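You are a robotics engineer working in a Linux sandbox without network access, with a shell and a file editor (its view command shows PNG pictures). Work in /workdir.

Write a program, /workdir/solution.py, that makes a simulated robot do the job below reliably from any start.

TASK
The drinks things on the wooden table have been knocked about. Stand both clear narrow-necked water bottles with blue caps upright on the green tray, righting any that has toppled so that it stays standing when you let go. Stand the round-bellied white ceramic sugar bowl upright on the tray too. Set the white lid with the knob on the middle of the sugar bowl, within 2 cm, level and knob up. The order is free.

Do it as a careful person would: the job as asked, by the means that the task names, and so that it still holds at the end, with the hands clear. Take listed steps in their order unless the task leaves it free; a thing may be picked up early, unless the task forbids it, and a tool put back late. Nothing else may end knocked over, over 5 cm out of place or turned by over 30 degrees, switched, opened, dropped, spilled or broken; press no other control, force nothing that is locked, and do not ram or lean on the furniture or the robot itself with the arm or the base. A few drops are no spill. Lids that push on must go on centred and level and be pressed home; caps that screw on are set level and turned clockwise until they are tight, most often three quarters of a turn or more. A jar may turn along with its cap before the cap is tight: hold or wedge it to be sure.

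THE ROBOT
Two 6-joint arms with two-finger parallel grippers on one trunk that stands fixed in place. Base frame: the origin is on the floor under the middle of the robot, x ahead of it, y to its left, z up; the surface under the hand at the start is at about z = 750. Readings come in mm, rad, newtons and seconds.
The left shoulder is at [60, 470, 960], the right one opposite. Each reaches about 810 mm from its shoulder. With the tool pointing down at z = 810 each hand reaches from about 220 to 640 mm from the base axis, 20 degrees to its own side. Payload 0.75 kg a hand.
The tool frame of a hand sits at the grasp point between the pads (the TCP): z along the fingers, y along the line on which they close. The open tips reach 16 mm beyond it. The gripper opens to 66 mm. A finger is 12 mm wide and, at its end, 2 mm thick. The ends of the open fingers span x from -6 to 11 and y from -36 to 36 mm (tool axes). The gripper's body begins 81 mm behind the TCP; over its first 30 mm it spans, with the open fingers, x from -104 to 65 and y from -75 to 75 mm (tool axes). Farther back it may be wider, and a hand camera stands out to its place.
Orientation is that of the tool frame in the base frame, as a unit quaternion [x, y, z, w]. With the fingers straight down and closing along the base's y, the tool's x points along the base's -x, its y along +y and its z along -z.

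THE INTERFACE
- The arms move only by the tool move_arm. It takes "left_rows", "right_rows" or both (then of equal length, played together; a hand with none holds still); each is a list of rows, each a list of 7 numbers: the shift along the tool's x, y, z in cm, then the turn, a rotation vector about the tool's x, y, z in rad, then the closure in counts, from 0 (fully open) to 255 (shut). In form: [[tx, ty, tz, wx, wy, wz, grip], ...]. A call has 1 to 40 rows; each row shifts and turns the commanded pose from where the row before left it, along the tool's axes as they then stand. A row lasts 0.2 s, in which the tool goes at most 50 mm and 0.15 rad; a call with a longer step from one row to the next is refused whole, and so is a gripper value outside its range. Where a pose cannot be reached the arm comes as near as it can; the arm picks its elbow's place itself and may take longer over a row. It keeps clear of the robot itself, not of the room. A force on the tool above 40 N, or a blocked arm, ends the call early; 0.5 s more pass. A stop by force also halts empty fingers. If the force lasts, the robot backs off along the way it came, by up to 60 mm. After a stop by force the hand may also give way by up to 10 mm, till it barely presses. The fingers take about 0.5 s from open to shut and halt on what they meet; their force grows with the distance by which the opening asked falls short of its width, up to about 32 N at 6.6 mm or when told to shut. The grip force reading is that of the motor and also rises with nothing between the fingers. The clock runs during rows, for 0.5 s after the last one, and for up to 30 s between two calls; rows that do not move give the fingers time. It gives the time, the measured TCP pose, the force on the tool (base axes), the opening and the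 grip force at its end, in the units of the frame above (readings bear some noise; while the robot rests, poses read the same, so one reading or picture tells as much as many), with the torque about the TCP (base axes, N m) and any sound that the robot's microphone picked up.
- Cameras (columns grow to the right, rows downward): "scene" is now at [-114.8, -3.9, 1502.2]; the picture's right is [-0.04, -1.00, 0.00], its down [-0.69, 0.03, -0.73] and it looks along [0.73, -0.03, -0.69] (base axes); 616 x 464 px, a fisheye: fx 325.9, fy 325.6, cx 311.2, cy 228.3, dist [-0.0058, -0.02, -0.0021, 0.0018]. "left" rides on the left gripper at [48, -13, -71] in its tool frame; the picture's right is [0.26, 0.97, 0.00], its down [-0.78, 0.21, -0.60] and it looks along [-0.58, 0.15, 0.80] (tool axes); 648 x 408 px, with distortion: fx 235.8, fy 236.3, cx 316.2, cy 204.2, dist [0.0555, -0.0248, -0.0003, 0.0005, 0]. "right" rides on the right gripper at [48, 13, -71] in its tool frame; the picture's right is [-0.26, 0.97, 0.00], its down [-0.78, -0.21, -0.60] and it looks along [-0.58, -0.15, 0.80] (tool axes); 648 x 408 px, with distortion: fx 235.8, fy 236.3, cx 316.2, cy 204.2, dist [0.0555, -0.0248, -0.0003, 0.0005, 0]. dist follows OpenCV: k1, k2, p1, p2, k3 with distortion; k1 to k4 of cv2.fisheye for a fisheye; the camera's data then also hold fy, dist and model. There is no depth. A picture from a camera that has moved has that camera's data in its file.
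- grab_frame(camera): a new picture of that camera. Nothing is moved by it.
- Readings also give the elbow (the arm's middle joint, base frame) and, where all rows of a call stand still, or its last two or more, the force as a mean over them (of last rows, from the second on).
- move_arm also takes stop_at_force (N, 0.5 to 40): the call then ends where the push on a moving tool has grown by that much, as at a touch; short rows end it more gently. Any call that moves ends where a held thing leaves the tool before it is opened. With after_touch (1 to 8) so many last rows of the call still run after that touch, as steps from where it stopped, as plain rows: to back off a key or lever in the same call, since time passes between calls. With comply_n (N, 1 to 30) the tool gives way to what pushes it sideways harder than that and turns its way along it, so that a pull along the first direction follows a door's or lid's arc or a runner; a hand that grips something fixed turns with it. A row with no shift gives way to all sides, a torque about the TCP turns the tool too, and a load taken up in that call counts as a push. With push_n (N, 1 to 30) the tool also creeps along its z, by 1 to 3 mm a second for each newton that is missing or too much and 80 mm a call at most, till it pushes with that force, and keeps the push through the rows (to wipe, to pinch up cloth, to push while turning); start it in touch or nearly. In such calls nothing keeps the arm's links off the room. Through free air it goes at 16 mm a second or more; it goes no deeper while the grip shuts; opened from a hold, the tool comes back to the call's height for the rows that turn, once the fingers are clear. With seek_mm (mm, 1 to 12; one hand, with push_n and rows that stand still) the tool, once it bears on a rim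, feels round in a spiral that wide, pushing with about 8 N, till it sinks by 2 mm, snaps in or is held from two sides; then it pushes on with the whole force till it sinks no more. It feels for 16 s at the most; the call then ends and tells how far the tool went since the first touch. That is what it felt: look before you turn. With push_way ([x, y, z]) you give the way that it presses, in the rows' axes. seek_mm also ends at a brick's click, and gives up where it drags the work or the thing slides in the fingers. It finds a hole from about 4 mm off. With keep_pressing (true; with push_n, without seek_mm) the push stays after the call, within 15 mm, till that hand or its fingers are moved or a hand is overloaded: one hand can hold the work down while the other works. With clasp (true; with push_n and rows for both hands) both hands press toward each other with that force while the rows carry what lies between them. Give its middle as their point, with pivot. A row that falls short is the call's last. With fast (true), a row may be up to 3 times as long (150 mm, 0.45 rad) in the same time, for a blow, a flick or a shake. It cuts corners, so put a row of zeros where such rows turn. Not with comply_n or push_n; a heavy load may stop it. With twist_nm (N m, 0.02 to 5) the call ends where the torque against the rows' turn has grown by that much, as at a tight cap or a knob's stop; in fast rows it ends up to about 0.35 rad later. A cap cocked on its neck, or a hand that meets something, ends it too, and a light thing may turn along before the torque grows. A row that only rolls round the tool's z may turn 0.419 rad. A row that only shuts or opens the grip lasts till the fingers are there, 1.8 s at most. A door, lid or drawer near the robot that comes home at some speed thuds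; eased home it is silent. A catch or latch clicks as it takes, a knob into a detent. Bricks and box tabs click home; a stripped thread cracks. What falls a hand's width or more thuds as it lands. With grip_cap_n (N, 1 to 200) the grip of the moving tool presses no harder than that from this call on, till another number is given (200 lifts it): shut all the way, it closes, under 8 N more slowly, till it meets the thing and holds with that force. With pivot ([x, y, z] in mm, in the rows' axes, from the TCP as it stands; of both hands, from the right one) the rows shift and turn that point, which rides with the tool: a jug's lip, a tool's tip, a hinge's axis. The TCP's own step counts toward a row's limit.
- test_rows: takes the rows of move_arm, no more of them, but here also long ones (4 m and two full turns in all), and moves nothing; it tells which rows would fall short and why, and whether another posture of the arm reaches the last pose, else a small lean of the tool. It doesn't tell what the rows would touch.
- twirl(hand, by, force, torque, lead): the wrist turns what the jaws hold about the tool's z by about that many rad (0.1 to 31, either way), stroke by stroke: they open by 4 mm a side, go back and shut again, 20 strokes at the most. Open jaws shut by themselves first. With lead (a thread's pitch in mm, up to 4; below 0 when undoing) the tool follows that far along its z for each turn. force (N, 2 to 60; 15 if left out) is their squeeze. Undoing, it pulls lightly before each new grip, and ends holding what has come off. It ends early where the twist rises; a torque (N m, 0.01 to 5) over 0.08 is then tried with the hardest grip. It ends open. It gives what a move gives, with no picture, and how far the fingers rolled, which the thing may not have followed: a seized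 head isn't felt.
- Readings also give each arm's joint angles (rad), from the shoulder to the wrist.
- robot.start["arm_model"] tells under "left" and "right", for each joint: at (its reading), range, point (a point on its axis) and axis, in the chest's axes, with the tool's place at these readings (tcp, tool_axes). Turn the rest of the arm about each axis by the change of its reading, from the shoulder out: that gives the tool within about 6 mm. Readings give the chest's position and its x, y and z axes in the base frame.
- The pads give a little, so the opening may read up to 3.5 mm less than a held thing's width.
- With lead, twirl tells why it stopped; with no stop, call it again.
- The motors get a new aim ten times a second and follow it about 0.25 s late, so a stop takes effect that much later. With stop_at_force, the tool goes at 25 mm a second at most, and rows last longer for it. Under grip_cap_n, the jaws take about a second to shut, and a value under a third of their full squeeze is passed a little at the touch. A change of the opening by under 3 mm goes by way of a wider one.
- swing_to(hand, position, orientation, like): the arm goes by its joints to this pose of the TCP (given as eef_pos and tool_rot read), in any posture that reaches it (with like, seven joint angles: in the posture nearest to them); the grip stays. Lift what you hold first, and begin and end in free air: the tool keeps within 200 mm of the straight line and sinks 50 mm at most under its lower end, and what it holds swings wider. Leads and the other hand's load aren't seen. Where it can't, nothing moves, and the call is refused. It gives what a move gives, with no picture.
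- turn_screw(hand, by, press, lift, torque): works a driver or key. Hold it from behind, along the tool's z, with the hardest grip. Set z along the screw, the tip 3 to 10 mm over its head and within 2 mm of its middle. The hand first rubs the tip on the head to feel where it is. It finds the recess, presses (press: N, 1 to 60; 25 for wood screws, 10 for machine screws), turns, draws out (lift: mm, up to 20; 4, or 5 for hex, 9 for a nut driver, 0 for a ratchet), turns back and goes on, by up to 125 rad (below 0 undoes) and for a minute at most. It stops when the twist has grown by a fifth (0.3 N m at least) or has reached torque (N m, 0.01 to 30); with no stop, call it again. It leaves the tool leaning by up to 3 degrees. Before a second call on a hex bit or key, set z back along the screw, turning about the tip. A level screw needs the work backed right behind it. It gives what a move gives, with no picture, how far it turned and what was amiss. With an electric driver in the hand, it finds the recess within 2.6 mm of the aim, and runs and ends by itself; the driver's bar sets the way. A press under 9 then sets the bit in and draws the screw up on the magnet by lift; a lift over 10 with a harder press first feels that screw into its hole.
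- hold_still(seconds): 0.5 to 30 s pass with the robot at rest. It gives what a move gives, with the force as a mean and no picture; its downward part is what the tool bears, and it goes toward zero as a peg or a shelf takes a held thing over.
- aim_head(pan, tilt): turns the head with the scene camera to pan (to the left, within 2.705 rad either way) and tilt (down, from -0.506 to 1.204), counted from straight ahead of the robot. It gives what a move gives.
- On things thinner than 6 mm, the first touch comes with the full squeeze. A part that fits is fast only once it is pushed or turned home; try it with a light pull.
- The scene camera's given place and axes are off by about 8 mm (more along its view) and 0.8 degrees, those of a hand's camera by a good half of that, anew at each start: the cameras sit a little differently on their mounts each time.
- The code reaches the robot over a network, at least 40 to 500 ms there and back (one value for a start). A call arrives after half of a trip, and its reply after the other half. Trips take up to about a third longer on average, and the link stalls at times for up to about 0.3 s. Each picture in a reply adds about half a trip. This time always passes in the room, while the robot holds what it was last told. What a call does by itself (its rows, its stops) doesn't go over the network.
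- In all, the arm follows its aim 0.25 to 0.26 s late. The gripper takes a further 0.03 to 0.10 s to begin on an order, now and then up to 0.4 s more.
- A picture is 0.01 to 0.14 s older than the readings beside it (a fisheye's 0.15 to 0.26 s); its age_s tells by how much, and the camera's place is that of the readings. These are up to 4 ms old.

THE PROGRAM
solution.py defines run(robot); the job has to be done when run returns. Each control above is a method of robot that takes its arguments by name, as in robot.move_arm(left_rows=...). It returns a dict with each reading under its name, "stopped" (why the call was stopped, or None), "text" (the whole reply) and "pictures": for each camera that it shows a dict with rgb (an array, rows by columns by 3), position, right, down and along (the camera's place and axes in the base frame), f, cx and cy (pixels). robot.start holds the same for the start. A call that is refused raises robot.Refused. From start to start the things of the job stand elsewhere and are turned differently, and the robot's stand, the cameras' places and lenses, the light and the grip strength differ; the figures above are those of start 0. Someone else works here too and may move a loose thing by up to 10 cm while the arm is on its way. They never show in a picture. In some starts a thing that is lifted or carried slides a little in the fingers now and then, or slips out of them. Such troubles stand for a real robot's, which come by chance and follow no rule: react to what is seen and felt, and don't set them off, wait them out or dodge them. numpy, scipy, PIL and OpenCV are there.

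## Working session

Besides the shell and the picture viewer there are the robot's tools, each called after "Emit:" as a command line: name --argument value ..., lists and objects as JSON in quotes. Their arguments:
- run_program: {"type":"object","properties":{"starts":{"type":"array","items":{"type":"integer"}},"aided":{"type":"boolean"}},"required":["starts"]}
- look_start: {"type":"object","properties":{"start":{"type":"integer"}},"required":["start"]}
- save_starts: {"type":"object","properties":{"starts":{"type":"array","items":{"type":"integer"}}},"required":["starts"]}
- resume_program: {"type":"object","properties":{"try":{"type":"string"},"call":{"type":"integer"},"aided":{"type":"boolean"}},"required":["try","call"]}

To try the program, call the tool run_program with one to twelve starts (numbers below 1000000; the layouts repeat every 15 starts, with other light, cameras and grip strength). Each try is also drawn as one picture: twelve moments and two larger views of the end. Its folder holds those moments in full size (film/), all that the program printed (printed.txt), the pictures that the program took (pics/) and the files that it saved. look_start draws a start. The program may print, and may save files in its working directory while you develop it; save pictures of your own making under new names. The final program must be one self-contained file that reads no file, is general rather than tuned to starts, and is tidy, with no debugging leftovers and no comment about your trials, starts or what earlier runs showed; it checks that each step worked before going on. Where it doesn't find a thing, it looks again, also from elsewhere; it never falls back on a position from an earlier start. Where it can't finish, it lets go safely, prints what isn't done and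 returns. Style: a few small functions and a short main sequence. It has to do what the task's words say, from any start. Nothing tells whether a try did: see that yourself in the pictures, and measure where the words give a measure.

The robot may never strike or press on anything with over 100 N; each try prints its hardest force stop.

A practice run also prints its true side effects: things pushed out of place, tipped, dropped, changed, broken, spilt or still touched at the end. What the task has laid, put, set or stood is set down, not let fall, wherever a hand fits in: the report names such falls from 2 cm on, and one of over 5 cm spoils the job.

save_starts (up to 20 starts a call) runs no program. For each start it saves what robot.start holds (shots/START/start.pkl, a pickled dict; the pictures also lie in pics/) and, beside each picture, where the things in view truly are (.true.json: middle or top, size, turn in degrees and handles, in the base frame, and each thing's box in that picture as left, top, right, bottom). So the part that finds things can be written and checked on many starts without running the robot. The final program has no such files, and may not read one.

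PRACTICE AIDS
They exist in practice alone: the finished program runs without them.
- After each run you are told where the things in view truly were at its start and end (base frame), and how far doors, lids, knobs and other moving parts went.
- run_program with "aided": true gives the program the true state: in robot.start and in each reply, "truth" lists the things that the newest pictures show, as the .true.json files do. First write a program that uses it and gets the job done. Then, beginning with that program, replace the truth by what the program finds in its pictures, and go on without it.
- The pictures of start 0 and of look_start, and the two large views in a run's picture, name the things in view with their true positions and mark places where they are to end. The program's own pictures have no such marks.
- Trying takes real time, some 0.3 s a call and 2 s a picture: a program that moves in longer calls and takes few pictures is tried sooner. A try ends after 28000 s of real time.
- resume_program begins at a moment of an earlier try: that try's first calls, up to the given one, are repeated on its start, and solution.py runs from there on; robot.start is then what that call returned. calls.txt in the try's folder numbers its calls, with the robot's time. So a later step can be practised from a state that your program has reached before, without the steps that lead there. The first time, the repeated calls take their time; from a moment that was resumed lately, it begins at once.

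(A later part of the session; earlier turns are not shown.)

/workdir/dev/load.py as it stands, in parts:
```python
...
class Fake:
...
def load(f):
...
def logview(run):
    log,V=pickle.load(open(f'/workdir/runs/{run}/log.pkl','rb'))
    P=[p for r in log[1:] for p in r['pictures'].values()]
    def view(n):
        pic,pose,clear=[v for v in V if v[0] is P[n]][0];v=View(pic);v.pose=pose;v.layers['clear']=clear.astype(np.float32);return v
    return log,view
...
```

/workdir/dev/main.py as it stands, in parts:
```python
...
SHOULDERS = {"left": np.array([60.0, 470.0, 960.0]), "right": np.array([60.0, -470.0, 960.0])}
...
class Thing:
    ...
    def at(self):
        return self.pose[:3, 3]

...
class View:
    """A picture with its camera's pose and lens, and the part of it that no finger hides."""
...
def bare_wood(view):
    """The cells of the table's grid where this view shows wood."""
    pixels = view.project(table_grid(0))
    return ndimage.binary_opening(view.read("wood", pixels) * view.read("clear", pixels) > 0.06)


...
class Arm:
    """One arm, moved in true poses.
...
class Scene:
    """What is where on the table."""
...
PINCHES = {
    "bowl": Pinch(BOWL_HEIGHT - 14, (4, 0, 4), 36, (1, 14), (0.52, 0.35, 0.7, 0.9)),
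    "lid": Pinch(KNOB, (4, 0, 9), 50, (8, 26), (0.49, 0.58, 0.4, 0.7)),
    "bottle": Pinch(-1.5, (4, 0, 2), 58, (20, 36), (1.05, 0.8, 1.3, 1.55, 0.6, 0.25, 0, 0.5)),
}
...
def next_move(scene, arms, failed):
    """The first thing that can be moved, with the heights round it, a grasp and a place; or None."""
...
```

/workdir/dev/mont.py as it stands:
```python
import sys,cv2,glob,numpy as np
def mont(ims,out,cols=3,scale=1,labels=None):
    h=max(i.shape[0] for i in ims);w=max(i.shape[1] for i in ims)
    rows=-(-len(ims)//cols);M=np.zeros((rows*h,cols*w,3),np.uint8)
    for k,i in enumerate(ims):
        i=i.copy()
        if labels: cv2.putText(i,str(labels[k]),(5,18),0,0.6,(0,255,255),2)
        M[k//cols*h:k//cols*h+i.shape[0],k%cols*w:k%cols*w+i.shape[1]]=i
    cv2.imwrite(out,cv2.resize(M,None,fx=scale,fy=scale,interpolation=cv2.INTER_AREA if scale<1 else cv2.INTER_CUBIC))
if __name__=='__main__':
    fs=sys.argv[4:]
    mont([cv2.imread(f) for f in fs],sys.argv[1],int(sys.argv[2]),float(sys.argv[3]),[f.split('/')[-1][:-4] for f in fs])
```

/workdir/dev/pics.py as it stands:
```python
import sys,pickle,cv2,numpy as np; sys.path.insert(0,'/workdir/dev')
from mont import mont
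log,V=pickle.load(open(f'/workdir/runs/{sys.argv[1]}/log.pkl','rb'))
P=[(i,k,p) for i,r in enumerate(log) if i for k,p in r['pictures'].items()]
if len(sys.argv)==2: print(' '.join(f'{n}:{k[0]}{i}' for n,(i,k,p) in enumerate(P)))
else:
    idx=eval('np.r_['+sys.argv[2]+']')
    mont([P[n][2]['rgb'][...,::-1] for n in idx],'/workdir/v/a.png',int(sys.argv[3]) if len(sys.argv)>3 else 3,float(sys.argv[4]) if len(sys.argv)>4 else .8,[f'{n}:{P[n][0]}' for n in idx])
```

Emit:
run_program --starts '[102,103,104,111,112,113,115,106]'

```text
start 102: the program ran to its end; ended at 1002 s after 418 calls; force stops 0; side effects: none; picture: runs/013_start102/film.png
truly, at the start (base frame, mm): water bottle middle [347.0, -49.0, 781.0], turned 3.0 degrees; canteen tray top [660.0, 206.0, 754.0], turned -105.0 degrees; water bottle middle [305.0, -133.0, 856.0], turned -105.0 degrees; sugar bowl middle [274.0, 417.0, 782.0], turned 68.0 degrees; sugar bowl lid middle [351.0, 98.0, 768.0], turned -90.0 degrees; lid middle [305.0, -133.0, 960.0], turned -105.0 degrees; lid middle [352.0, -153.0, 781.0], turned 3.0 degrees; paper cup middle [270.0, 540.0, 805.0], turned -110.0 degrees; cup lid middle [478.0, -190.0, 765.0], turned -68.0 degrees; cup lid middle [478.0, -190.0, 759.0], turned 75.0 degrees; near box clip middle [624.0, 602.0, 911.0], turned to -0.0 degrees (shut 0.0, open 100.0); small basket lid middle [500.0, 746.0, 1036.0], turned -88.0 degrees; small lidded basket middle [500.0, 746.0, 992.0], turned -88.0 degrees; cup lid middle [481.0, -252.0, 782.0], turned -161.0 degrees; medium basket lid middle [500.0, 738.0, 948.0], turned -94.0 degrees; cup lid middle [609.0, -133.0, 765.0], turned -143.0 degrees
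truly, at the end (base frame, mm): water bottle middle [700.0, 238.0, 860.0], turned 109.0 degrees; canteen tray top [660.0, 206.0, 754.0], turned -105.0 degrees; water bottle middle [585.0, 195.0, 860.0], turned -58.0 degrees; sugar bowl middle [627.0, 333.0, 786.0], turned 74.0 degrees; sugar bowl lid middle [627.0, 333.0, 830.0], turned -53.0 degrees; paper cup middle [270.0, 540.0, 805.0], turned -110.0 degrees; small basket lid middle [500.0, 746.0, 1036.0], turned -88.0 degrees; small lidded basket middle [500.0, 746.0, 992.0], turned -88.0 degrees; medium basket lid middle [500.0, 738.0, 948.0], turned -94.0 degrees; cup lid middle [478.0, -485.0, 765.0], turned -110.0 degrees; cup lid middle [478.0, -485.0, 759.0], turned -83.0 degrees; paper cup middle [250.0, 700.0, 805.0], turned -90.0 degrees; medium lidded basket middle [500.0, 738.0, 898.0], turned -94.0 degrees; near box clip middle [624.0, 602.0, 911.0], turned to -0.0 degrees (shut 0.0, open 100.0); cup lid middle [507.0, -578.0, 782.0], turned -75.0 degrees; cup lid middle [560.0, -510.0, 801.0], turned -154.0 degrees
truly, parts that move: near box clip turns from 0 (shut) to 100 (open) degrees: -0 at the start, -0 to -0 on the way, -0 at the end
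moves|['bowll', 'lidl', 'bottr', 'bottl', 'bottr', 'bottl']

start 103: the program ran to its end; ended at 678 s after 338 calls; force stops 0; side effects: none; picture: runs/013_start103/film.png
truly, at the start (base frame, mm): water bottle middle [340.0, 0.0, 782.0], turned 1.0 degrees; canteen tray top [591.0, 245.0, 754.0], turned -89.0 degrees; water bottle middle [300.0, -200.0, 856.0], turned 179.0 degrees; sugar bowl middle [282.0, 337.0, 782.0], turned 120.0 degrees; sugar bowl lid middle [351.0, 148.0, 768.0], turned -90.0 degrees; lid middle [300.0, -200.0, 960.0], turned 179.0 degrees; lid middle [343.0, -103.0, 782.0], turned 1.0 degrees; cup lid middle [478.0, -140.0, 765.0], turned -68.0 degrees; cup lid middle [478.0, -140.0, 759.0], turned 75.0 degrees; cup lid middle [481.0, -202.0, 782.0], turned -161.0 degrees; cup lid middle [567.0, -166.0, 771.0], turned -166.0 degrees; cup lid middle [478.0, -235.0, 759.0], turned 123.0 degrees; cup lid middle [609.0, -83.0, 765.0], turned -143.0 degrees; cup lid middle [609.0, -83.0, 759.0], turned 141.0 degrees; cup lid middle [582.0, -224.0, 799.0], turned -157.0 degrees; cup lid middle [590.0, -188.0, 759.0], turned -179.0 degrees
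truly, at the end (base frame, mm): water bottle middle [532.0, 221.0, 860.0], turned 93.0 degrees; canteen tray top [591.0, 245.0, 754.0], turned -89.0 degrees; water bottle middle [664.0, 357.0, 860.0], turned -117.0 degrees; sugar bowl middle [522.0, 359.0, 786.0], turned 137.0 degrees; sugar bowl lid middle [522.0, 358.0, 830.0], turned -59.0 degrees; paper cup middle [270.0, 590.0, 805.0], turned -110.0 degrees; lid middle [532.0, 221.0, 964.0], turned 93.0 degrees; small basket lid middle [500.0, 796.0, 1036.0], turned -88.0 degrees; cup lid middle [478.0, -435.0, 765.0], turned -110.0 degrees; cup lid middle [507.0, -528.0, 782.0], turned -75.0 degrees; small lidded basket middle [500.0, 796.0, 992.0], turned -88.0 degrees; cup lid middle [478.0, -435.0, 759.0], turned -83.0 degrees; lid middle [664.0, 357.0, 964.0], turned -117.0 degrees; medium basket lid middle [500.0, 788.0, 948.0], turned -94.0 degrees; cup lid middle [478.0, -551.0, 759.0], turned -41.0 degrees; cup lid middle [560.0, -460.0, 801.0], turned -154.0 degrees
truly, parts that move: near box clip turns from 0 (shut) to 100 (open) degrees: -0 at the start, -0 to -0 on the way, -0 at the end
moves|['bowll', 'lidl', 'bottr', 'bottl', 'bottr', 'bottl']

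start 104: the program ran to its end; ended at 752 s after 363 calls; force stops 0; side effects: none; picture: runs/013_start104/film.png
truly, at the start (base frame, mm): water bottle middle [340.0, -100.0, 782.0], turned 1.0 degrees; canteen tray top [691.0, 201.0, 754.0], turned -1.0 degrees; water bottle middle [298.0, -360.0, 856.0], turned -89.0 degrees; sugar bowl middle [303.0, 251.0, 782.0], turned 120.0 degrees; sugar bowl lid middle [351.0, 48.0, 768.0], turned -90.0 degrees; lid middle [298.0, -360.0, 960.0], turned -89.0 degrees; lid middle [343.0, -203.0, 782.0], turned 1.0 degrees; paper cup middle [270.0, 490.0, 805.0], turned -110.0 degrees; cup lid middle [478.0, -240.0, 765.0], turned -68.0 degrees; cup lid middle [478.0, -240.0, 759.0], turned 75.0 degrees; cup lid middle [481.0, -302.0, 782.0], turned -161.0 degrees; near box clip middle [624.0, 552.0, 911.0], turned to -0.0 degrees (shut 0.0, open 100.0)
truly, at the end (base frame, mm): water bottle middle [571.0, 142.0, 860.0], turned 74.0 degrees; canteen tray top [691.0, 201.0, 754.0], turned -1.0 degrees; water bottle middle [704.0, 277.0, 860.0], turned -6.0 degrees; sugar bowl middle [577.0, 276.0, 786.0], turned 135.0 degrees; sugar bowl lid middle [578.0, 275.0, 830.0], turned -68.0 degrees; small basket lid middle [500.0, 696.0, 1036.0], turned -88.0 degrees; paper cup middle [270.0, 490.0, 805.0], turned -110.0 degrees; small lidded basket middle [500.0, 696.0, 992.0], turned -88.0 degrees; medium basket lid middle [500.0, 688.0, 948.0], turned -94.0 degrees; paper cup middle [250.0, 650.0, 805.0], turned -90.0 degrees; medium lidded basket middle [500.0, 688.0, 898.0], turned -94.0 degrees; near box clip middle [624.0, 552.0, 911.0], turned to -0.0 degrees (shut 0.0, open 100.0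); large basket lid middle [500.0, 680.0, 849.0], turned -87.0 degrees; cup lid middle [478.0, -535.0, 765.0], turned -110.0 degrees; cup lid middle [478.0, -535.0, 759.0], turned -83.0 degrees; cup lid middle [560.0, -560.0, 801.0], turned -154.0 degrees
truly, parts that move: near box clip turns from 0 (shut) to 100 (open) degrees: -0 at the start, -0 to -0 on the way, -0 at the end
moves|['bowll', 'lidl', 'lidl', 'bottr', 'bottl', 'bottr', 'bottl']|STOP left [ -0.7 469.9 830.4   0.5  -0. ] 380.0 t: stopped in row 10 (left hand): the held|Trying again: the left arm stopped short: stopped in row 10 (left hand): the held thing le

start 111: the program ran to its end; ended at 711 s after 359 calls; force stops 0; side effects: none; picture: runs/013_start111/film.png
truly, at the start (base frame, mm): water bottle middle [340.0, -50.0, 782.0], turned 1.0 degrees; canteen tray top [648.0, 127.0, 754.0], turned -2.0 degrees; water bottle middle [230.0, -199.0, 856.0], turned 146.0 degrees; sugar bowl middle [382.0, 380.0, 782.0], turned 61.0 degrees; sugar bowl lid middle [351.0, 98.0, 768.0], turned -90.0 degrees; lid middle [230.0, -199.0, 960.0], turned 146.0 degrees; lid middle [343.0, -153.0, 782.0], turned 1.0 degrees; cup lid middle [478.0, -190.0, 765.0], turned -68.0 degrees; cup lid middle [478.0, -190.0, 759.0], turned 75.0 degrees; cup lid middle [481.0, -252.0, 782.0], turned -161.0 degrees; cup lid middle [567.0, -216.0, 771.0], turned -166.0 degrees; cup lid middle [609.0, -133.0, 765.0], turned -143.0 degrees; cup lid middle [478.0, -285.0, 759.0], turned 123.0 degrees; cup lid middle [609.0, -133.0, 759.0], turned 141.0 degrees; paper cup middle [270.0, 540.0, 805.0], turned -110.0 degrees; cup lid middle [582.0, -274.0, 799.0], turned -157.0 degrees
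truly, at the end (base frame, mm): water bottle middle [527.0, 55.0, 860.0], turned 97.0 degrees; canteen tray top [648.0, 127.0, 754.0], turned -2.0 degrees; water bottle middle [678.0, 188.0, 860.0], turned -177.0 degrees; sugar bowl middle [528.0, 195.0, 786.0], turned 49.0 degrees; sugar bowl lid middle [529.0, 194.0, 830.0], turned -69.0 degrees; paper cup middle [270.0, 540.0, 805.0], turned -110.0 degrees; small basket lid middle [500.0, 746.0, 1036.0], turned -88.0 degrees; small lidded basket middle [500.0, 746.0, 992.0], turned -88.0 degrees; medium basket lid middle [500.0, 738.0, 948.0], turned -94.0 degrees; paper cup middle [250.0, 700.0, 805.0], turned -90.0 degrees; cup lid middle [478.0, -485.0, 765.0], turned -110.0 degrees; medium lidded basket middle [500.0, 738.0, 898.0], turned -94.0 degrees; near box clip middle [624.0, 602.0, 911.0], turned to -0.0 degrees (shut 0.0, open 100.0); cup lid middle [478.0, -485.0, 759.0], turned -83.0 degrees; cup lid middle [507.0, -578.0, 782.0], turned -75.0 degrees; cup lid middle [560.0, -510.0, 801.0], turned -154.0 degrees
truly, parts that move: near box clip turns from 0 (shut) to 100 (open) degrees: -0 at the start, -0 to -0 on the way, -0 at the end
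moves|['bowll', 'lidl', 'bottr', 'bottl', 'bottr', 'bottl']|STOP right [   1.   500.5 1103.1    1.2    0. ] 375.0 rt: out of reach

start 112: the program did not end by itself; ended at 492 s after 251 calls; force stops 0; side effects: none; picture: runs/013_start112/film.png
truly, at the start (base frame, mm): water bottle middle [390.0, -50.0, 782.0], turned 1.0 degrees; canteen tray top [674.0, 204.0, 754.0], turned 90.0 degrees; water bottle middle [270.0, -234.0, 856.0], turned 84.0 degrees; sugar bowl middle [320.0, 309.0, 782.0], turned 112.0 degrees; sugar bowl lid middle [401.0, 98.0, 768.0], turned -90.0 degrees; lid middle [270.0, -234.0, 960.0], turned 84.0 degrees; lid middle [393.0, -153.0, 782.0], turned 1.0 degrees; paper cup middle [320.0, 540.0, 805.0], turned -110.0 degrees; cup lid middle [528.0, -190.0, 765.0], turned -68.0 degrees; cup lid middle [528.0, -190.0, 759.0], turned 75.0 degrees; cup lid middle [531.0, -252.0, 782.0], turned -161.0 degrees; cup lid middle [528.0, -285.0, 759.0], turned 123.0 degrees
truly, at the end (base frame, mm): water bottle middle [390.0, -50.0, 782.0], turned 1.0 degrees; canteen tray top [674.0, 204.0, 754.0], turned 90.0 degrees; water bottle middle [617.0, 185.0, 860.0], turned 129.0 degrees; sugar bowl middle [605.0, 327.0, 786.0], turned 128.0 degrees; sugar bowl lid middle [605.0, 326.0, 830.0], turned -58.0 degrees; paper cup middle [320.0, 540.0, 805.0], turned -110.0 degrees; small basket lid middle [550.0, 746.0, 1036.0], turned -88.0 degrees; small lidded basket middle [550.0, 746.0, 992.0], turned -88.0 degrees; paper cup middle [300.0, 700.0, 805.0], turned -90.0 degrees; medium basket lid middle [550.0, 738.0, 948.0], turned -94.0 degrees; cup lid middle [528.0, -485.0, 765.0], turned -110.0 degrees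; cup lid middle [528.0, -485.0, 759.0], turned -83.0 degrees; medium lidded basket middle [550.0, 738.0, 898.0], turned -94.0 degrees; cup lid middle [557.0, -578.0, 782.0], turned -75.0 degrees
truly, parts that move: near box clip turns from 0 (shut) to 100 (open) degrees: -0 at the start, -0 to -0 on the way, -0 at the end

start 113: the program ran to its end; ended at 714 s after 316 calls; force stops 0; side effects: none; picture: runs/013_start113/film.png
truly, at the start (base frame, mm): water bottle middle [390.0, 0.0, 782.0], turned 1.0 degrees; canteen tray top [708.0, 190.0, 754.0], turned 4.0 degrees; water bottle middle [264.0, -202.0, 856.0], turned -99.0 degrees; sugar bowl middle [312.0, 398.0, 782.0], turned 140.0 degrees; sugar bowl lid middle [401.0, 148.0, 768.0], turned -90.0 degrees; lid middle [264.0, -202.0, 960.0], turned -99.0 degrees; lid middle [393.0, -103.0, 782.0], turned 1.0 degrees; cup lid middle [528.0, -140.0, 765.0], turned -68.0 degrees; cup lid middle [528.0, -140.0, 759.0], turned 75.0 degrees; cup lid middle [531.0, -202.0, 782.0], turned -161.0 degrees; cup lid middle [528.0, -235.0, 759.0], turned 123.0 degrees; cup lid middle [617.0, -166.0, 771.0], turned -166.0 degrees; cup lid middle [659.0, -83.0, 765.0], turned -143.0 degrees; cup lid middle [659.0, -83.0, 759.0], turned 141.0 degrees; cup lid middle [632.0, -224.0, 799.0], turned -157.0 degrees; paper cup middle [320.0, 590.0, 805.0], turned -110.0 degrees
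truly, at the end (base frame, mm): water bottle middle [646.0, 117.0, 860.0], turned 83.0 degrees; canteen tray top [708.0, 190.0, 754.0], turned 4.0 degrees; water bottle middle [733.0, 255.0, 860.0], turned -52.0 degrees; sugar bowl middle [587.0, 244.0, 786.0], turned 128.0 degrees; sugar bowl lid middle [588.0, 244.0, 830.0], turned -71.0 degrees; paper cup middle [320.0, 590.0, 805.0], turned -110.0 degrees; small basket lid middle [550.0, 796.0, 1036.0], turned -88.0 degrees; cup lid middle [528.0, -435.0, 765.0], turned -110.0 degrees; paper cup middle [300.0, 750.0, 805.0], turned -90.0 degrees; small lidded basket middle [550.0, 796.0, 992.0], turned -88.0 degrees; cup lid middle [528.0, -435.0, 759.0], turned -83.0 degrees; cup lid middle [557.0, -528.0, 782.0], turned -75.0 degrees; cup lid middle [528.0, -551.0, 759.0], turned -41.0 degrees
truly, parts that move: near box clip turns from 0 (shut) to 100 (open) degrees: -0 at the start, -0 to -0 on the way, -0 at the end
moves|['bowll', 'lidl', 'bottr', 'bottl', 'bottr', 'bottl']|STOP left [  -0.9  309.9 1082.5    1.3    0. ] 211.0 t: out of reach

start 115: the program ran to its end; ended at 613 s after 278 calls; force stops 1, the hardest at 42 N; side effects: canteen tray was pushed out of place; picture: runs/013_start115/film.png
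truly, at the start (base frame, mm): water bottle middle [343.0, -49.0, 782.0], turned 2.0 degrees; canteen tray top [664.0, 148.0, 754.0], turned -7.0 degrees; water bottle middle [318.0, -188.0, 856.0], turned -96.0 degrees; sugar bowl middle [315.0, 279.0, 782.0], turned 28.0 degrees; sugar bowl lid middle [351.0, 98.0, 768.0], turned -90.0 degrees; lid middle [318.0, -188.0, 960.0], turned -96.0 degrees; lid middle [347.0, -153.0, 782.0], turned 2.0 degrees; cup lid middle [478.0, -190.0, 765.0], turned -68.0 degrees; cup lid middle [478.0, -190.0, 759.0], turned 75.0 degrees; cup lid middle [481.0, -252.0, 782.0], turned -161.0 degrees; paper cup middle [270.0, 540.0, 805.0], turned -110.0 degrees; near box clip middle [624.0, 602.0, 911.0], turned to -0.0 degrees (shut 0.0, open 100.0); cup lid middle [567.0, -216.0, 771.0], turned -166.0 degrees; cup lid middle [609.0, -133.0, 765.0], turned -143.0 degrees; cup lid middle [609.0, -133.0, 759.0], turned 141.0 degrees; cup lid middle [478.0, -285.0, 759.0], turned 123.0 degrees
truly, at the end (base frame, mm): water bottle middle [610.0, 81.0, 860.0], turned 84.0 degrees; canteen tray top [766.0, 103.0, 754.0], turned -14.0 degrees; water bottle middle [675.0, 202.0, 860.0], turned -46.0 degrees; sugar bowl middle [329.0, 276.0, 782.0], turned 30.0 degrees; sugar bowl lid middle [351.0, 98.0, 768.0], turned -90.0 degrees; paper cup middle [270.0, 540.0, 805.0], turned -110.0 degrees; small basket lid middle [500.0, 746.0, 1036.0], turned -88.0 degrees; small lidded basket middle [500.0, 746.0, 992.0], turned -88.0 degrees; medium basket lid middle [500.0, 738.0, 948.0], turned -94.0 degrees; cup lid middle [478.0, -485.0, 765.0], turned -110.0 degrees; cup lid middle [478.0, -485.0, 759.0], turned -83.0 degrees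; paper cup middle [250.0, 700.0, 805.0], turned -90.0 degrees; cup lid middle [507.0, -578.0, 782.0], turned -75.0 degrees; cup lid middle [560.0, -510.0, 801.0], turned -154.0 degrees; medium lidded basket middle [500.0, 738.0, 898.0], turned -94.0 degrees; near box clip middle [624.0, 602.0, 911.0], turned to -0.0 degrees (shut 0.0, open 100.0)
truly, parts that move: near box clip turns from 0 (shut) to 100 (open) degrees: -0 at the start, -0 to -0 on the way, -0 at the end
moves|['bowll', 'bottr', 'bottl', 'bottr', 'bottl']|Trying again: the tray is not where it was|Not done: the bowl at [330. 270. 750.] is not in its place|Not done: the lid at [351.  92. 750.] is not in its place

start 106: the program ran to its end; ended at 741 s after 336 calls; force stops 0; side effects: none; picture: runs/013_start106/film.png
truly, at the start (base frame, mm): water bottle middle [340.0, -50.0, 782.0], turned 1.0 degrees; canteen tray top [582.0, 230.0, 754.0], turned 90.0 degrees; water bottle middle [281.0, -176.0, 856.0], turned 42.0 degrees; sugar bowl middle [308.0, 323.0, 782.0], turned 153.0 degrees; sugar bowl lid middle [351.0, 98.0, 768.0], turned -90.0 degrees; lid middle [281.0, -176.0, 960.0], turned 42.0 degrees; lid middle [343.0, -153.0, 782.0], turned 1.0 degrees; cup lid middle [478.0, -190.0, 765.0], turned -68.0 degrees; cup lid middle [478.0, -190.0, 759.0], turned 75.0 degrees; paper cup middle [270.0, 540.0, 805.0], turned -110.0 degrees; cup lid middle [481.0, -252.0, 782.0], turned -161.0 degrees; cup lid middle [609.0, -133.0, 765.0], turned -143.0 degrees; cup lid middle [567.0, -216.0, 771.0], turned -166.0 degrees; cup lid middle [609.0, -133.0, 759.0], turned 141.0 degrees; cup lid middle [478.0, -285.0, 759.0], turned 123.0 degrees; canteen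 tray middle [582.0, 230.0, 761.0], turned 90.0 degrees
truly, at the end (base frame, mm): water bottle middle [514.0, 209.0, 860.0], turned 106.0 degrees; canteen tray top [582.0, 230.0, 754.0], turned 90.0 degrees; water bottle middle [662.0, 357.0, 860.0], turned 96.0 degrees; sugar bowl middle [522.0, 346.0, 786.0], turned 166.0 degrees; sugar bowl lid middle [522.0, 346.0, 830.0], turned -55.0 degrees; paper cup middle [270.0, 540.0, 805.0], turned -110.0 degrees; small basket lid middle [500.0, 746.0, 1036.0], turned -88.0 degrees; small lidded basket middle [500.0, 746.0, 992.0], turned -88.0 degrees; lid middle [514.0, 209.0, 964.0], turned 106.0 degrees; medium basket lid middle [500.0, 738.0, 948.0], turned -94.0 degrees; cup lid middle [478.0, -485.0, 765.0], turned -110.0 degrees; paper cup middle [250.0, 700.0, 805.0], turned -90.0 degrees; cup lid middle [478.0, -485.0, 759.0], turned -83.0 degrees; medium lidded basket middle [500.0, 738.0, 898.0], turned -94.0 degrees; near box clip middle [624.0, 602.0, 911.0], turned to -0.0 degrees (shut 0.0, open 100.0); lid middle [662.0, 357.0, 964.0], turned 96.0 degrees
truly, parts that move: near box clip turns from 0 (shut) to 100 (open) degrees: -0 at the start, -0 to -0 on the way, -0 at the end
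moves|['bowll', 'lidl', 'bottr', 'bottl', 'bottr', 'bottl']
```

```bash
cd /workdir; ls runs/013_start112 runs/013_start115; tail -5 runs/013_start112/printed.txt; tail -8 runs/013_start112/out.txt | cut -c1-200; tail -3 runs/013_start112/calls.txt | cut -c1-200; echo; head -32 runs/013_start115/out.txt | cut -c1-200; grep -n -i "stop" runs/013_start115/calls.txt | cut -c1-250
```

```text
runs/013_start112:
calls.txt
film
film.png
out.txt
pics
printed.txt
solution.py

runs/013_start115:
calls.txt
film
film.png
log.pkl
out.txt
pics
printed.txt
solution.py
249 491.3 s move_arm
250 492.3 s aim_head
251 492.4 s grab_frame

calib [[-1.7, -0.6, 1.1, 1.1, -3.5, 0.6], [0.9, 0.4, 0.3, -2.6, 1.3, 1.1]] [100, 100, 97, 99, 97, 85, 94]
survey tray[663, 139, 750]0.77 bowl[316, 272, 750]0.88 lid[351, 93, 750]0.72 bottle[314, -191, 959]0.92 bottle[344, -157, 782]0.40
move bowl left pitch 0.35 side 1 to [550. 220. 754.]
  see bowl [-0.3  3.3 -0.9] 0.94 [-0.3  0.2 57. ] err [0.  0.6 0.6]
  see bowl [0.  0.3 0.7] 0.89 [-0.6  0.4 57. ] err [ 0.2 -0.7  0.2]
  see bowl [ 0.1 -0.9  0.5] 0.78 [-0.7  0.9 57. ] err [ 0.3 -0.  -1. ]
  gripped 3.8 err [-0.8 -0.6  0.5]
  path: lift 22.0 unreachable 0 n 24
    carry 6.0 [-0.8  0.5  1.3] F [-14.   4.   4.] D 331.0
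    carry 4.6 [-0.2 -1.4 -2.8] F [-15.   8.  -1.] D 390.0
    carry 4.6 [-2.3  0.   4. ] F [-14.   5.   5.] D 442.0
    carry 4.6 [0.7 2.3 2.3] F [-18.   7.   3.] D 477.0
    carry 4.6 [0.5 1.8 7.3] F [-16.   7.   7.] D 516.0
  tray [101.1 -44.8   0. ] 0.61 0.015346289690117696
Trying again: the tray is not where it was
    released [ 0.6 -0.1  0.6]
survey tray[765, 92, 750]0.71 bowl[330, 269, 750]0.89 lid[351, 93, 750]0.73 bottle[314, -191, 959]0.93 bottle[344, -157, 782]0.39
move bottle right pitch 0.8 side 0 to [280. 170. 750.]
  see bottle [-3.3  0.5 -1.9] 0.97 [ 0.8  0.2 57. ] err [ 0.4  0.4 -0.5]
  see bottle [-0.6  0.9  0.3] 0.96 [ 1.1  0.6 57. ] err [ 0.2  0.7 -0.2]
  see bottle [-0.2 -0.5 -0.2] 0.97 [ 0.9 -0.2 57. ] err [0.2 0.  0.4]
  gripped 29.6 err [ 0.9  1.  -0.6]
  path: lift 10.0 unreachable 0 n 41
    carry 29.6 [ 0.4 -1.4 -3.5] F [ -6. -10.  -4.] D 269.0
    carry 29.6 [-0.2  0.7 -1.4] F [ -5. -10.  -7.] D 312.0
    carry 29.6 [-0.7 -0.5  0.1] F [ -6. -13.  -5.] D 355.0
    carry 29.6 [ 0.   1.9 -1.1] F [ -5. -14.  -8.] D 405.0
    carry 29.6 [ 0.9 -0.2  0.7] F [ -5. -16.  -7.] D 458.0
    carry 29.6 [ 1.9 -1.  -3.1] F [ -8. -20.  -7.] D 506.0
    carry 29.5 [ 2.1  0.3 -0.8] F [ -9. -26.  -9.] D 556.0
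  tray None 0.424772303081373
    down [-1.3  3.2  1.   0.3  4.8  8.9 12.9] [ 1.5  3.2 12.9]
```

View /workdir/runs/013_start115/film.png

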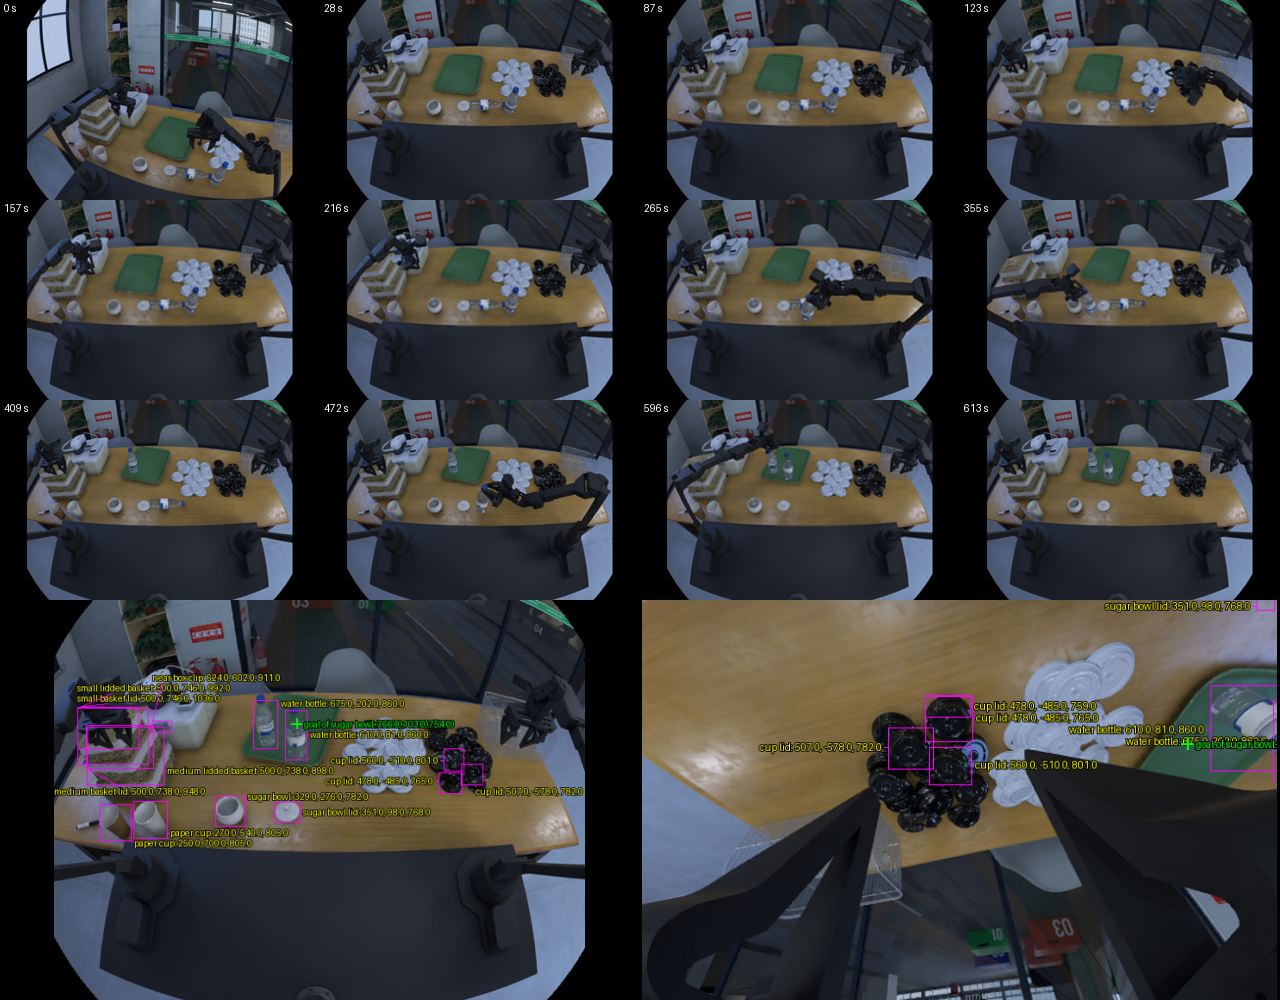

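```bash
cd /workdir; python3 dev/pics.py 013_start115; python3 - <<'EOF'
import sys; sys.path.insert(0,'/workdir/dev')
from load import *
log,V=pickle.load(open('runs/013_start115/log.pkl','rb'))
for i,r in enumerate(log[:80]):
    if i>50: print(i,r['call'][0],len(r['call'][1].get('left_rows',[])),r.get('clock'),r.get('left_eef_pos'),r.get('left_opening'),r.get('left_grasp_force'),r.get('left_wrist_force'),r.get('stopped'),[k for k in r if 'sound' in k or 'heard' in k], r.get('sound'))
P=[(i,k,p) for i,r in enumerate(log) if i for k,p in r['pictures'].items()]
ims=[cv2.resize(P[n][2]['rgb'][60:260,130:430,::-1],None,fx=2.1,fy=2.1,interpolation=cv2.INTER_CUBIC)[:408] for n in (7,11)]+[P[n][2]['rgb'][:,:630,::-1] for n in (9,10)]
mont(ims,'v/a.png',2,1)
print([ (i,r['stopped']) for i,r in enumerate(log) if r.get('stopped')])
EOF
```

```text
0:s7 1:l10 2:l14 3:l20 4:r26 5:r30 6:r36 7:s41 8:l48 9:l50 10:l52 11:s64 12:s76 13:r83 14:r88 15:r91 16:s104 17:s125 18:l132 19:l142 20:l145 21:s160 22:s178 23:r187 24:r189 25:r191 26:s208 27:s210 28:s228 29:l234 30:l240 31:l242 32:s255 33:s278
51 move_arm 7 170.3 [353.3, 296.3, 802.8] 36.0 0.0 [-8.1, 5.2, 5.3] None [] None
52 grab_frame 0 None None None None None None [] None
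53 move_arm 2 171.6 [354.7, 294.1, 803.6] 36.0 0.0 [8.7, -5.4, -5.9] None [] None
54 move_arm 2 172.6 [353.6, 294.3, 804.3] 36.0 0.1 [11.7, -6.2, -6.3] None [] None
55 move_arm 2 173.6 [352.7, 294.7, 803.9] 36.0 0.0 [1.7, 0.9, -9.2] None [] None
56 move_arm 1 174.6 [352.2, 294.9, 804.2] 3.8 32.7 [0.5, -0.2, -4.4] None [] None
57 move_arm 5 176.4 [351.2, 294.3, 819.4] 3.8 33.4 [-1.0, -1.2, -13.0] None [] None
58 move_arm 12 179.4 [405.9, 296.7, 822.0] 6.0 32.9 [-14.2, 4.0, 3.5] None [] None
59 move_arm 11 182.2 [455.3, 272.7, 840.3] 4.6 33.2 [-15.0, 7.9, -1.0] None [] None
60 move_arm 11 185.2 [505.4, 253.0, 847.2] 4.6 33.3 [-14.0, 5.4, 4.7] None [] None
61 move_arm 9 187.6 [547.8, 256.1, 844.8] 4.6 33.2 [-18.5, 7.0, 3.1] None [] None
62 move_arm 10 190.2 [586.7, 248.4, 843.9] 4.6 33.2 [-16.2, 7.3, 7.1] None [] None
63 aim_head 0 191.3 [587.7, 248.5, 844.1] 4.6 32.8 [-13.0, 6.9, 8.8] None [] None
64 grab_frame 0 None None None None None None [] None
65 move_arm 40 200.3 [404.5, 297.4, 835.8] 3.7 32.9 [12.3, -6.1, 0.7] None [] None
66 move_arm 15 203.9 [361.2, 293.3, 819.0] 5.8 33.2 [8.2, -2.3, 20.8] None [] None
67 move_arm 2 204.9 [361.9, 293.9, 818.5] 5.9 33.0 [12.2, -3.0, 36.6] None [] None
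68 move_arm 2 205.9 [362.5, 292.8, 818.1] 5.9 33.0 [0.9, -0.3, 2.7] stopped in row 2 (left hand): the force on the tool passed its limit at 42 N (the readings are from after the stop); the commanded pose is now the measured one [] None
69 move_arm 1 207.3 [362.4, 292.6, 818.3] 6.0 13.6 [-2.0, -1.2, -1.3] None [] None
70 move_arm 3 208.7 [362.5, 292.4, 819.3] 18.6 0.1 [0.7, -2.4, 0.9] None [] None
71 move_arm 1 209.7 [362.4, 292.4, 819.3] 35.2 0.2 [-2.5, -1.0, 0.5] None [] None
72 move_arm 29 216.1 [358.1, 291.5, 1098.7] 35.2 0.0 [1.1, 1.5, -7.9] None [] None
73 move_arm 29 222.6 [289.1, 474.0, 1128.4] 35.2 0.2 [9.3, -0.2, 4.6] None [] None
74 move_arm 1 224.0 [289.0, 474.0, 1128.6] 66.2 0.0 [0.0, -0.6, -2.4] None [] None
75 aim_head 0 225.1 [289.0, 474.0, 1128.6] 66.2 0.0 [-0.2, -1.3, -2.9] None [] None
76 grab_frame 0 None None None None None None [] None
77 move_arm 0 228.4 [288.9, 474.0, 1128.7] 66.2 0.0 [-1.2, 0.6, -0.9] None [] None
78 move_arm 0 235.8 [288.9, 474.1, 1128.8] 66.2 0.0 [0.0, -0.3, -1.9] None [] None
79 move_arm 0 238.3 [288.8, 474.1, 1128.9] 66.2 0.1 [-0.8, 0.2, -0.5] None [] None
[(68, 'stopped in row 2 (left hand): the force on the tool passed its limit at 42 N (the readings are from after the stop); the commanded pose is now the measured one')]
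```

View /workdir/v/a.png

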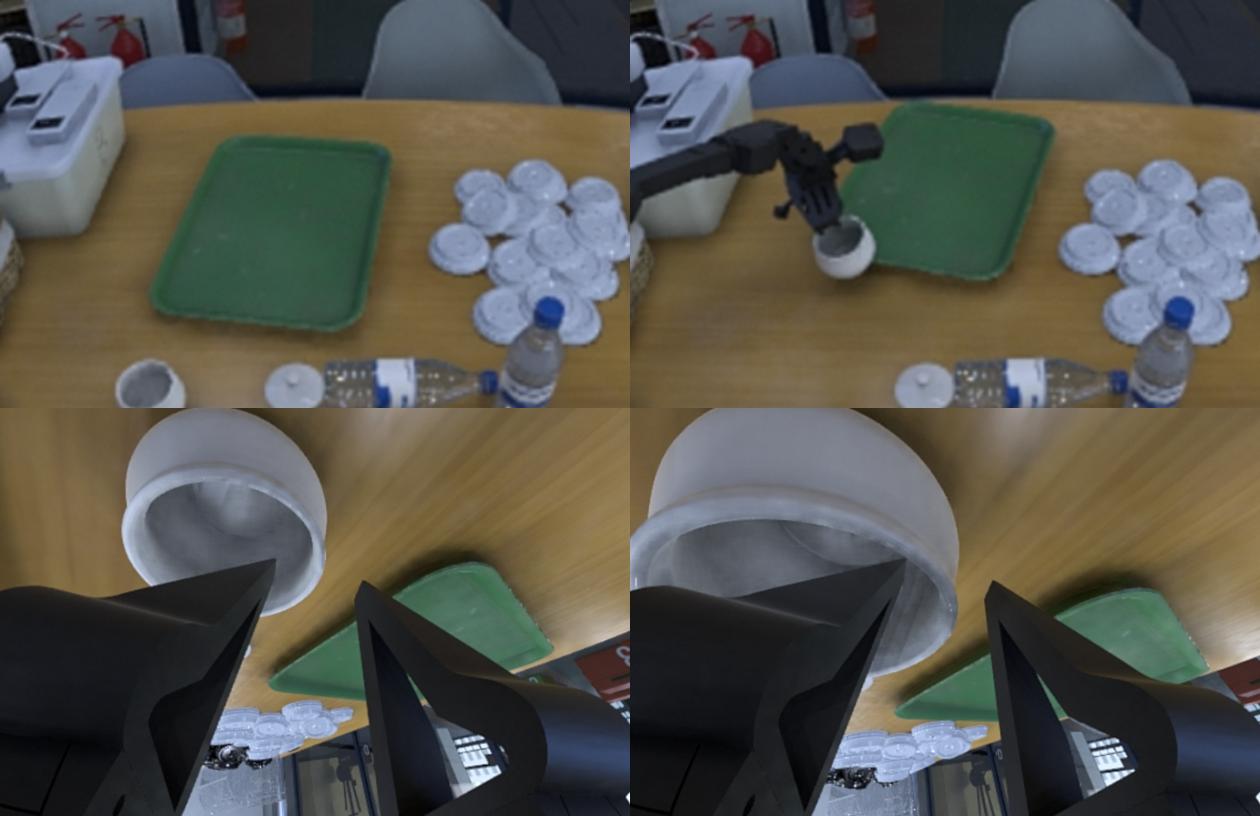

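```bash
cd /workdir; grep -A12 "^move lid" runs/013_start104/out.txt | cut -c1-220 | head -18; grep -h "gripped\|carry" runs/013_start1{02,03,04,11,13,06}/out.txt | awk '/gripped/{printf "\n%s:",$2;next}{printf " %s",$2}' | awk -F: '$1<10'; cat runs/013_start112/printed.txt | head; ls runs/013_start112/pics | tail -3; cat > dev/t_plan.py <<'EOF'
from load import *
import resource
run,n=sys.argv[1],int(sys.argv[2])
log,view=logview(run);rb=Fake();rb.start=log[0];A=[Arm(rb,h) for h in SHOULDERS]
t0=time.time();sc=Scene(view(n),np.any([bare_wood(view(k)) for k in range(1,7)],0));print('scene',time.time()-t0,[(t.kind,t.at.round(),round(t.score,2)) for t in sc.things])
t0=time.time();m=next_move(sc,A,{k:[] for k in PINCHES});print('plan',time.time()-t0,m and (m[0].kind,m[2].arm.hand,m[2].pitch,m[3]),resource.getrusage(0).ru_maxrss/1e3,'MB')
EOF
python3 dev/pics.py 013_start113; python3 dev/pics.py 013_start102
```

```text
move lid left pitch 0.49 side 0 to [573. 283. 808.]
  see lid [-6.8 -1.2  0.4] 0.98 [ 0.3  1.5 57. ] err [-0.4  0.3 -0.9]
  see lid [-0.6  0.6 -0.8] 0.96 [ 0.2  1.5 57. ] err [ 0.6 -0.3 -1.3]
  see lid [ 0.1  0.2 -0.1] 0.88 [ 0.5  0.9 57. ] err [-0.4  0.4 -0.5]
  gripped 18.4 err [ 1.2  0.9 -1.1]
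  path: lift 22.0 unreachable 0 n 23
    carry 18.6 [-0.8  1.4  2.1] F [  8. -10.  -8.] D 377.0
STOP left [ -0.7 469.9 830.4   0.5  -0. ] 380.0 t: stopped in row 10 (left hand): the held th
Trying again: the left arm stopped short: stopped in row 10 (left hand): the held thing left the tool; the commanded pose is now the measured one
    released [-0.1 -0.2 -0.1]
survey tray[683, 208, 750]0.78 bowl[573, 283, 750]1.13 lid[414, 161, 750]0.87 bottle[298, -355, 960]0.89 bottle[356, -197, 782]0.59
move lid left pitch 0.4 side 0 to [573. 283. 808.]
  see lid [-5.6 -1.1 -1.4] 0.99 [-0.   1.2 57. ] err [-0.  -1.  -0.9]
  see lid [-0.6  0.1 -0.4] 0.98 [ 0.1  1.2 57. ] err [-0.1  0.9 -0.4]
  see lid [0.1 0.5 0.1] 0.89 [-0.2  1.  57. ] err [-1.   0.3 -0.8]
  gripped 18.5 err [-0.3  0.1 -0.4]
  path: lift 22.0 unreachable 0 n 12
    carry 18.5 [-1.8 -0.4 -0.8] F [-15.  10.   2.] D 415.0

4.7: 4.7 4.7 4.7 4.7 4.7 4.7 4.7
4.3: 4.3 4.3 4.3 4.3 4.3
3.9: 3.9 3.9 3.9 3.9 3.9
4.8: 4.8 4.8 4.8 4.8 4.8
4.2: 4.1 4.1 4.1 4.1 4.1
4.5: 4.5 4.5 4.5 4.5
263_scene.png
285_scene.json
285_scene.png
0:s6 1:l9 2:l13 3:l19 4:r25 5:r29 6:r35 7:s40 8:l46 9:l48 10:l51 11:s62 12:s79 13:l85 14:l87 15:l89 16:l100 17:l117 18:s123 19:r130 20:r132 21:r135 22:s148 23:s167 24:l177 25:l186 26:l189 27:s203 28:s224 29:r234 30:r236 31:r238 32:s250 33:s252 34:s272 35:l277 36:l281 37:l284 38:s297 39:s316
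0:s7 1:l10 2:l14 3:l20 4:r26 5:r30 6:r36 7:s41 8:r44 9:r48 10:r54 11:l62 12:l64 13:l68 14:s80 15:s107 16:r110 17:r114 18:r120 19:l130 20:l135 21:l138 22:l151 23:l165 24:s170 25:r173 26:r177 27:r183 28:l189 29:l193 30:l199 31:r208 32:r218 33:r223 34:s236 35:s256 36:l264 37:l266 38:l268 39:s279 40:s299 41:r306 42:r311 43:r314 44:s327 45:s329 46:s352 47:l359 48:l362 49:l366 50:s387 51:s413 52:r416
```

```bash
cd /workdir; grep "survey\|missing" runs/013_start102/out.txt | cut -c1-200; cat runs/013_start112/pics/285_scene.json | head -c 600; echo; export OMP_NUM_THREADS=1; python3 dev/t_plan.py 013_start113 28; cat > /tmp/t.py <<'EOF'
import sys; sys.path.insert(0,'/workdir/dev')
from load import *
import json,resource
from PIL import Image
log,view=logview('013_start113');rb=Fake();rb.start=log[0];A=[Arm(rb,h) for h in SHOULDERS]
p=json.load(open('runs/013_start112/pics/285_scene.json'));p['rgb']=np.array(Image.open('runs/013_start112/pics/285_scene.png').convert('RGB'))
v=View(p);t0=time.time();sc=Scene(v,bare_wood(v));print('scene',time.time()-t0,[(t.kind,t.at.round(),round(t.score,2)) for t in sc.things])
t0=time.time();m=next_move(sc,A,{k:[] for k in PINCHES});print('plan',time.time()-t0,m and (m[0].kind,m[2].arm.hand,m[2].pitch,m[3]),resource.getrusage(0).ru_maxrss/1e3,'MB')
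EOF
timeout 300 python3 /tmp/t.py; free -m
```

```text
  missing ['second bottle']
  missing ['second bottle']
  missing ['second bottle']
survey tray[647, 202, 750]0.80 bowl[263, 412, 750]0.90 lid[341, 95, 750]0.72 bottle[295, -134, 959]0.97 bottle[342, -153, 782]0.38
  missing ['second bottle']
  missing ['second bottle']
  missing ['second bottle']
survey tray[647, 203, 750]0.79 bowl[618, 331, 750]1.08 lid[341, 95, 750]0.74 bottle[295, -134, 959]0.98 bottle[342, -155, 782]0.40
  missing ['second bottle']
  missing ['second bottle']
  missing ['second bottle']
  missing ['second bottle']
  missing ['second bottle']
  missing ['second bottle']
survey tray[647, 202, 750]0.78 bowl[621, 331, 750]1.06 lid[621, 331, 808]inf bottle[295, -134, 959]0.97
survey tray[647, 202, 750]0.75 bowl[620, 331, 750]1.05 lid[620, 331, 808]inf bottle[293, 138, 960]0.95 bottle[339, -155, 782]0.85
survey tray[648, 202, 750]0.76 bowl[621, 331, 750]1.07 lid[621, 331, 808]inf bottle[576, 194, 959]0.89 bottle[339, -155, 782]0.86
survey tray[647, 202, 750]0.77 bowl[621, 331, 750]1.05 lid[621, 331, 808]inf bottle[292, 159, 960]0.95 bottle[576, 194, 959]0.91
  missing ['second bottle']
survey tray[648, 202, 750]0.74 bowl[621, 331, 750]1.04 lid[621, 331, 808]inf bottle[689, 235, 960]0.89 bottle[580, 202, 960]0.88
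{"position": [-128.2, 0.0, 1487.8], "right": [-0.0002, -1.0, 0.0], "down": [-0.8133, 0.0002, -0.5818], "along": [0.5818, -0.0001, -0.8133], "f": 325.9, "cx": 311.2, "cy": 228.3, "fy": 325.6, "dist": [-0.0058, -0.02, -0.0021, 0.0018], "model": "fisheye", "age_s": 0.164}
scene 1.5820059776306152 [('bowl', array([591., 248., 750.]), np.float64(0.95)), ('lid', array([591., 248., 808.]), inf), ('bottle', array([731., 260., 959.]), np.float64(0.95)), ('bottle', array([ 394., -100.,  782.]), np.float64(0.9))]
plan 0.3109395503997803 ('bottle', 'right', 0.5, array([310., 170., 750.])) 351.46 MB
scene 1.4262852668762207 [('bowl', array([608., 329., 750.]), np.float64(1.04)), ('lid', array([608., 329., 808.]), inf), ('bottle', array([617., 186., 959.]), np.float64(0.92)), ('bottle', array([ 393., -151.,  782.]), np.float64(0.89))]
plan 0.18905377388000488 ('bottle', 'right', 0.5, array([340.,  30., 750.])) 355.14 MB
               total        used        free      shared  buff/cache   available
Mem:            3984         366        3287          13         554        3618
Swap:              0           0           0
```

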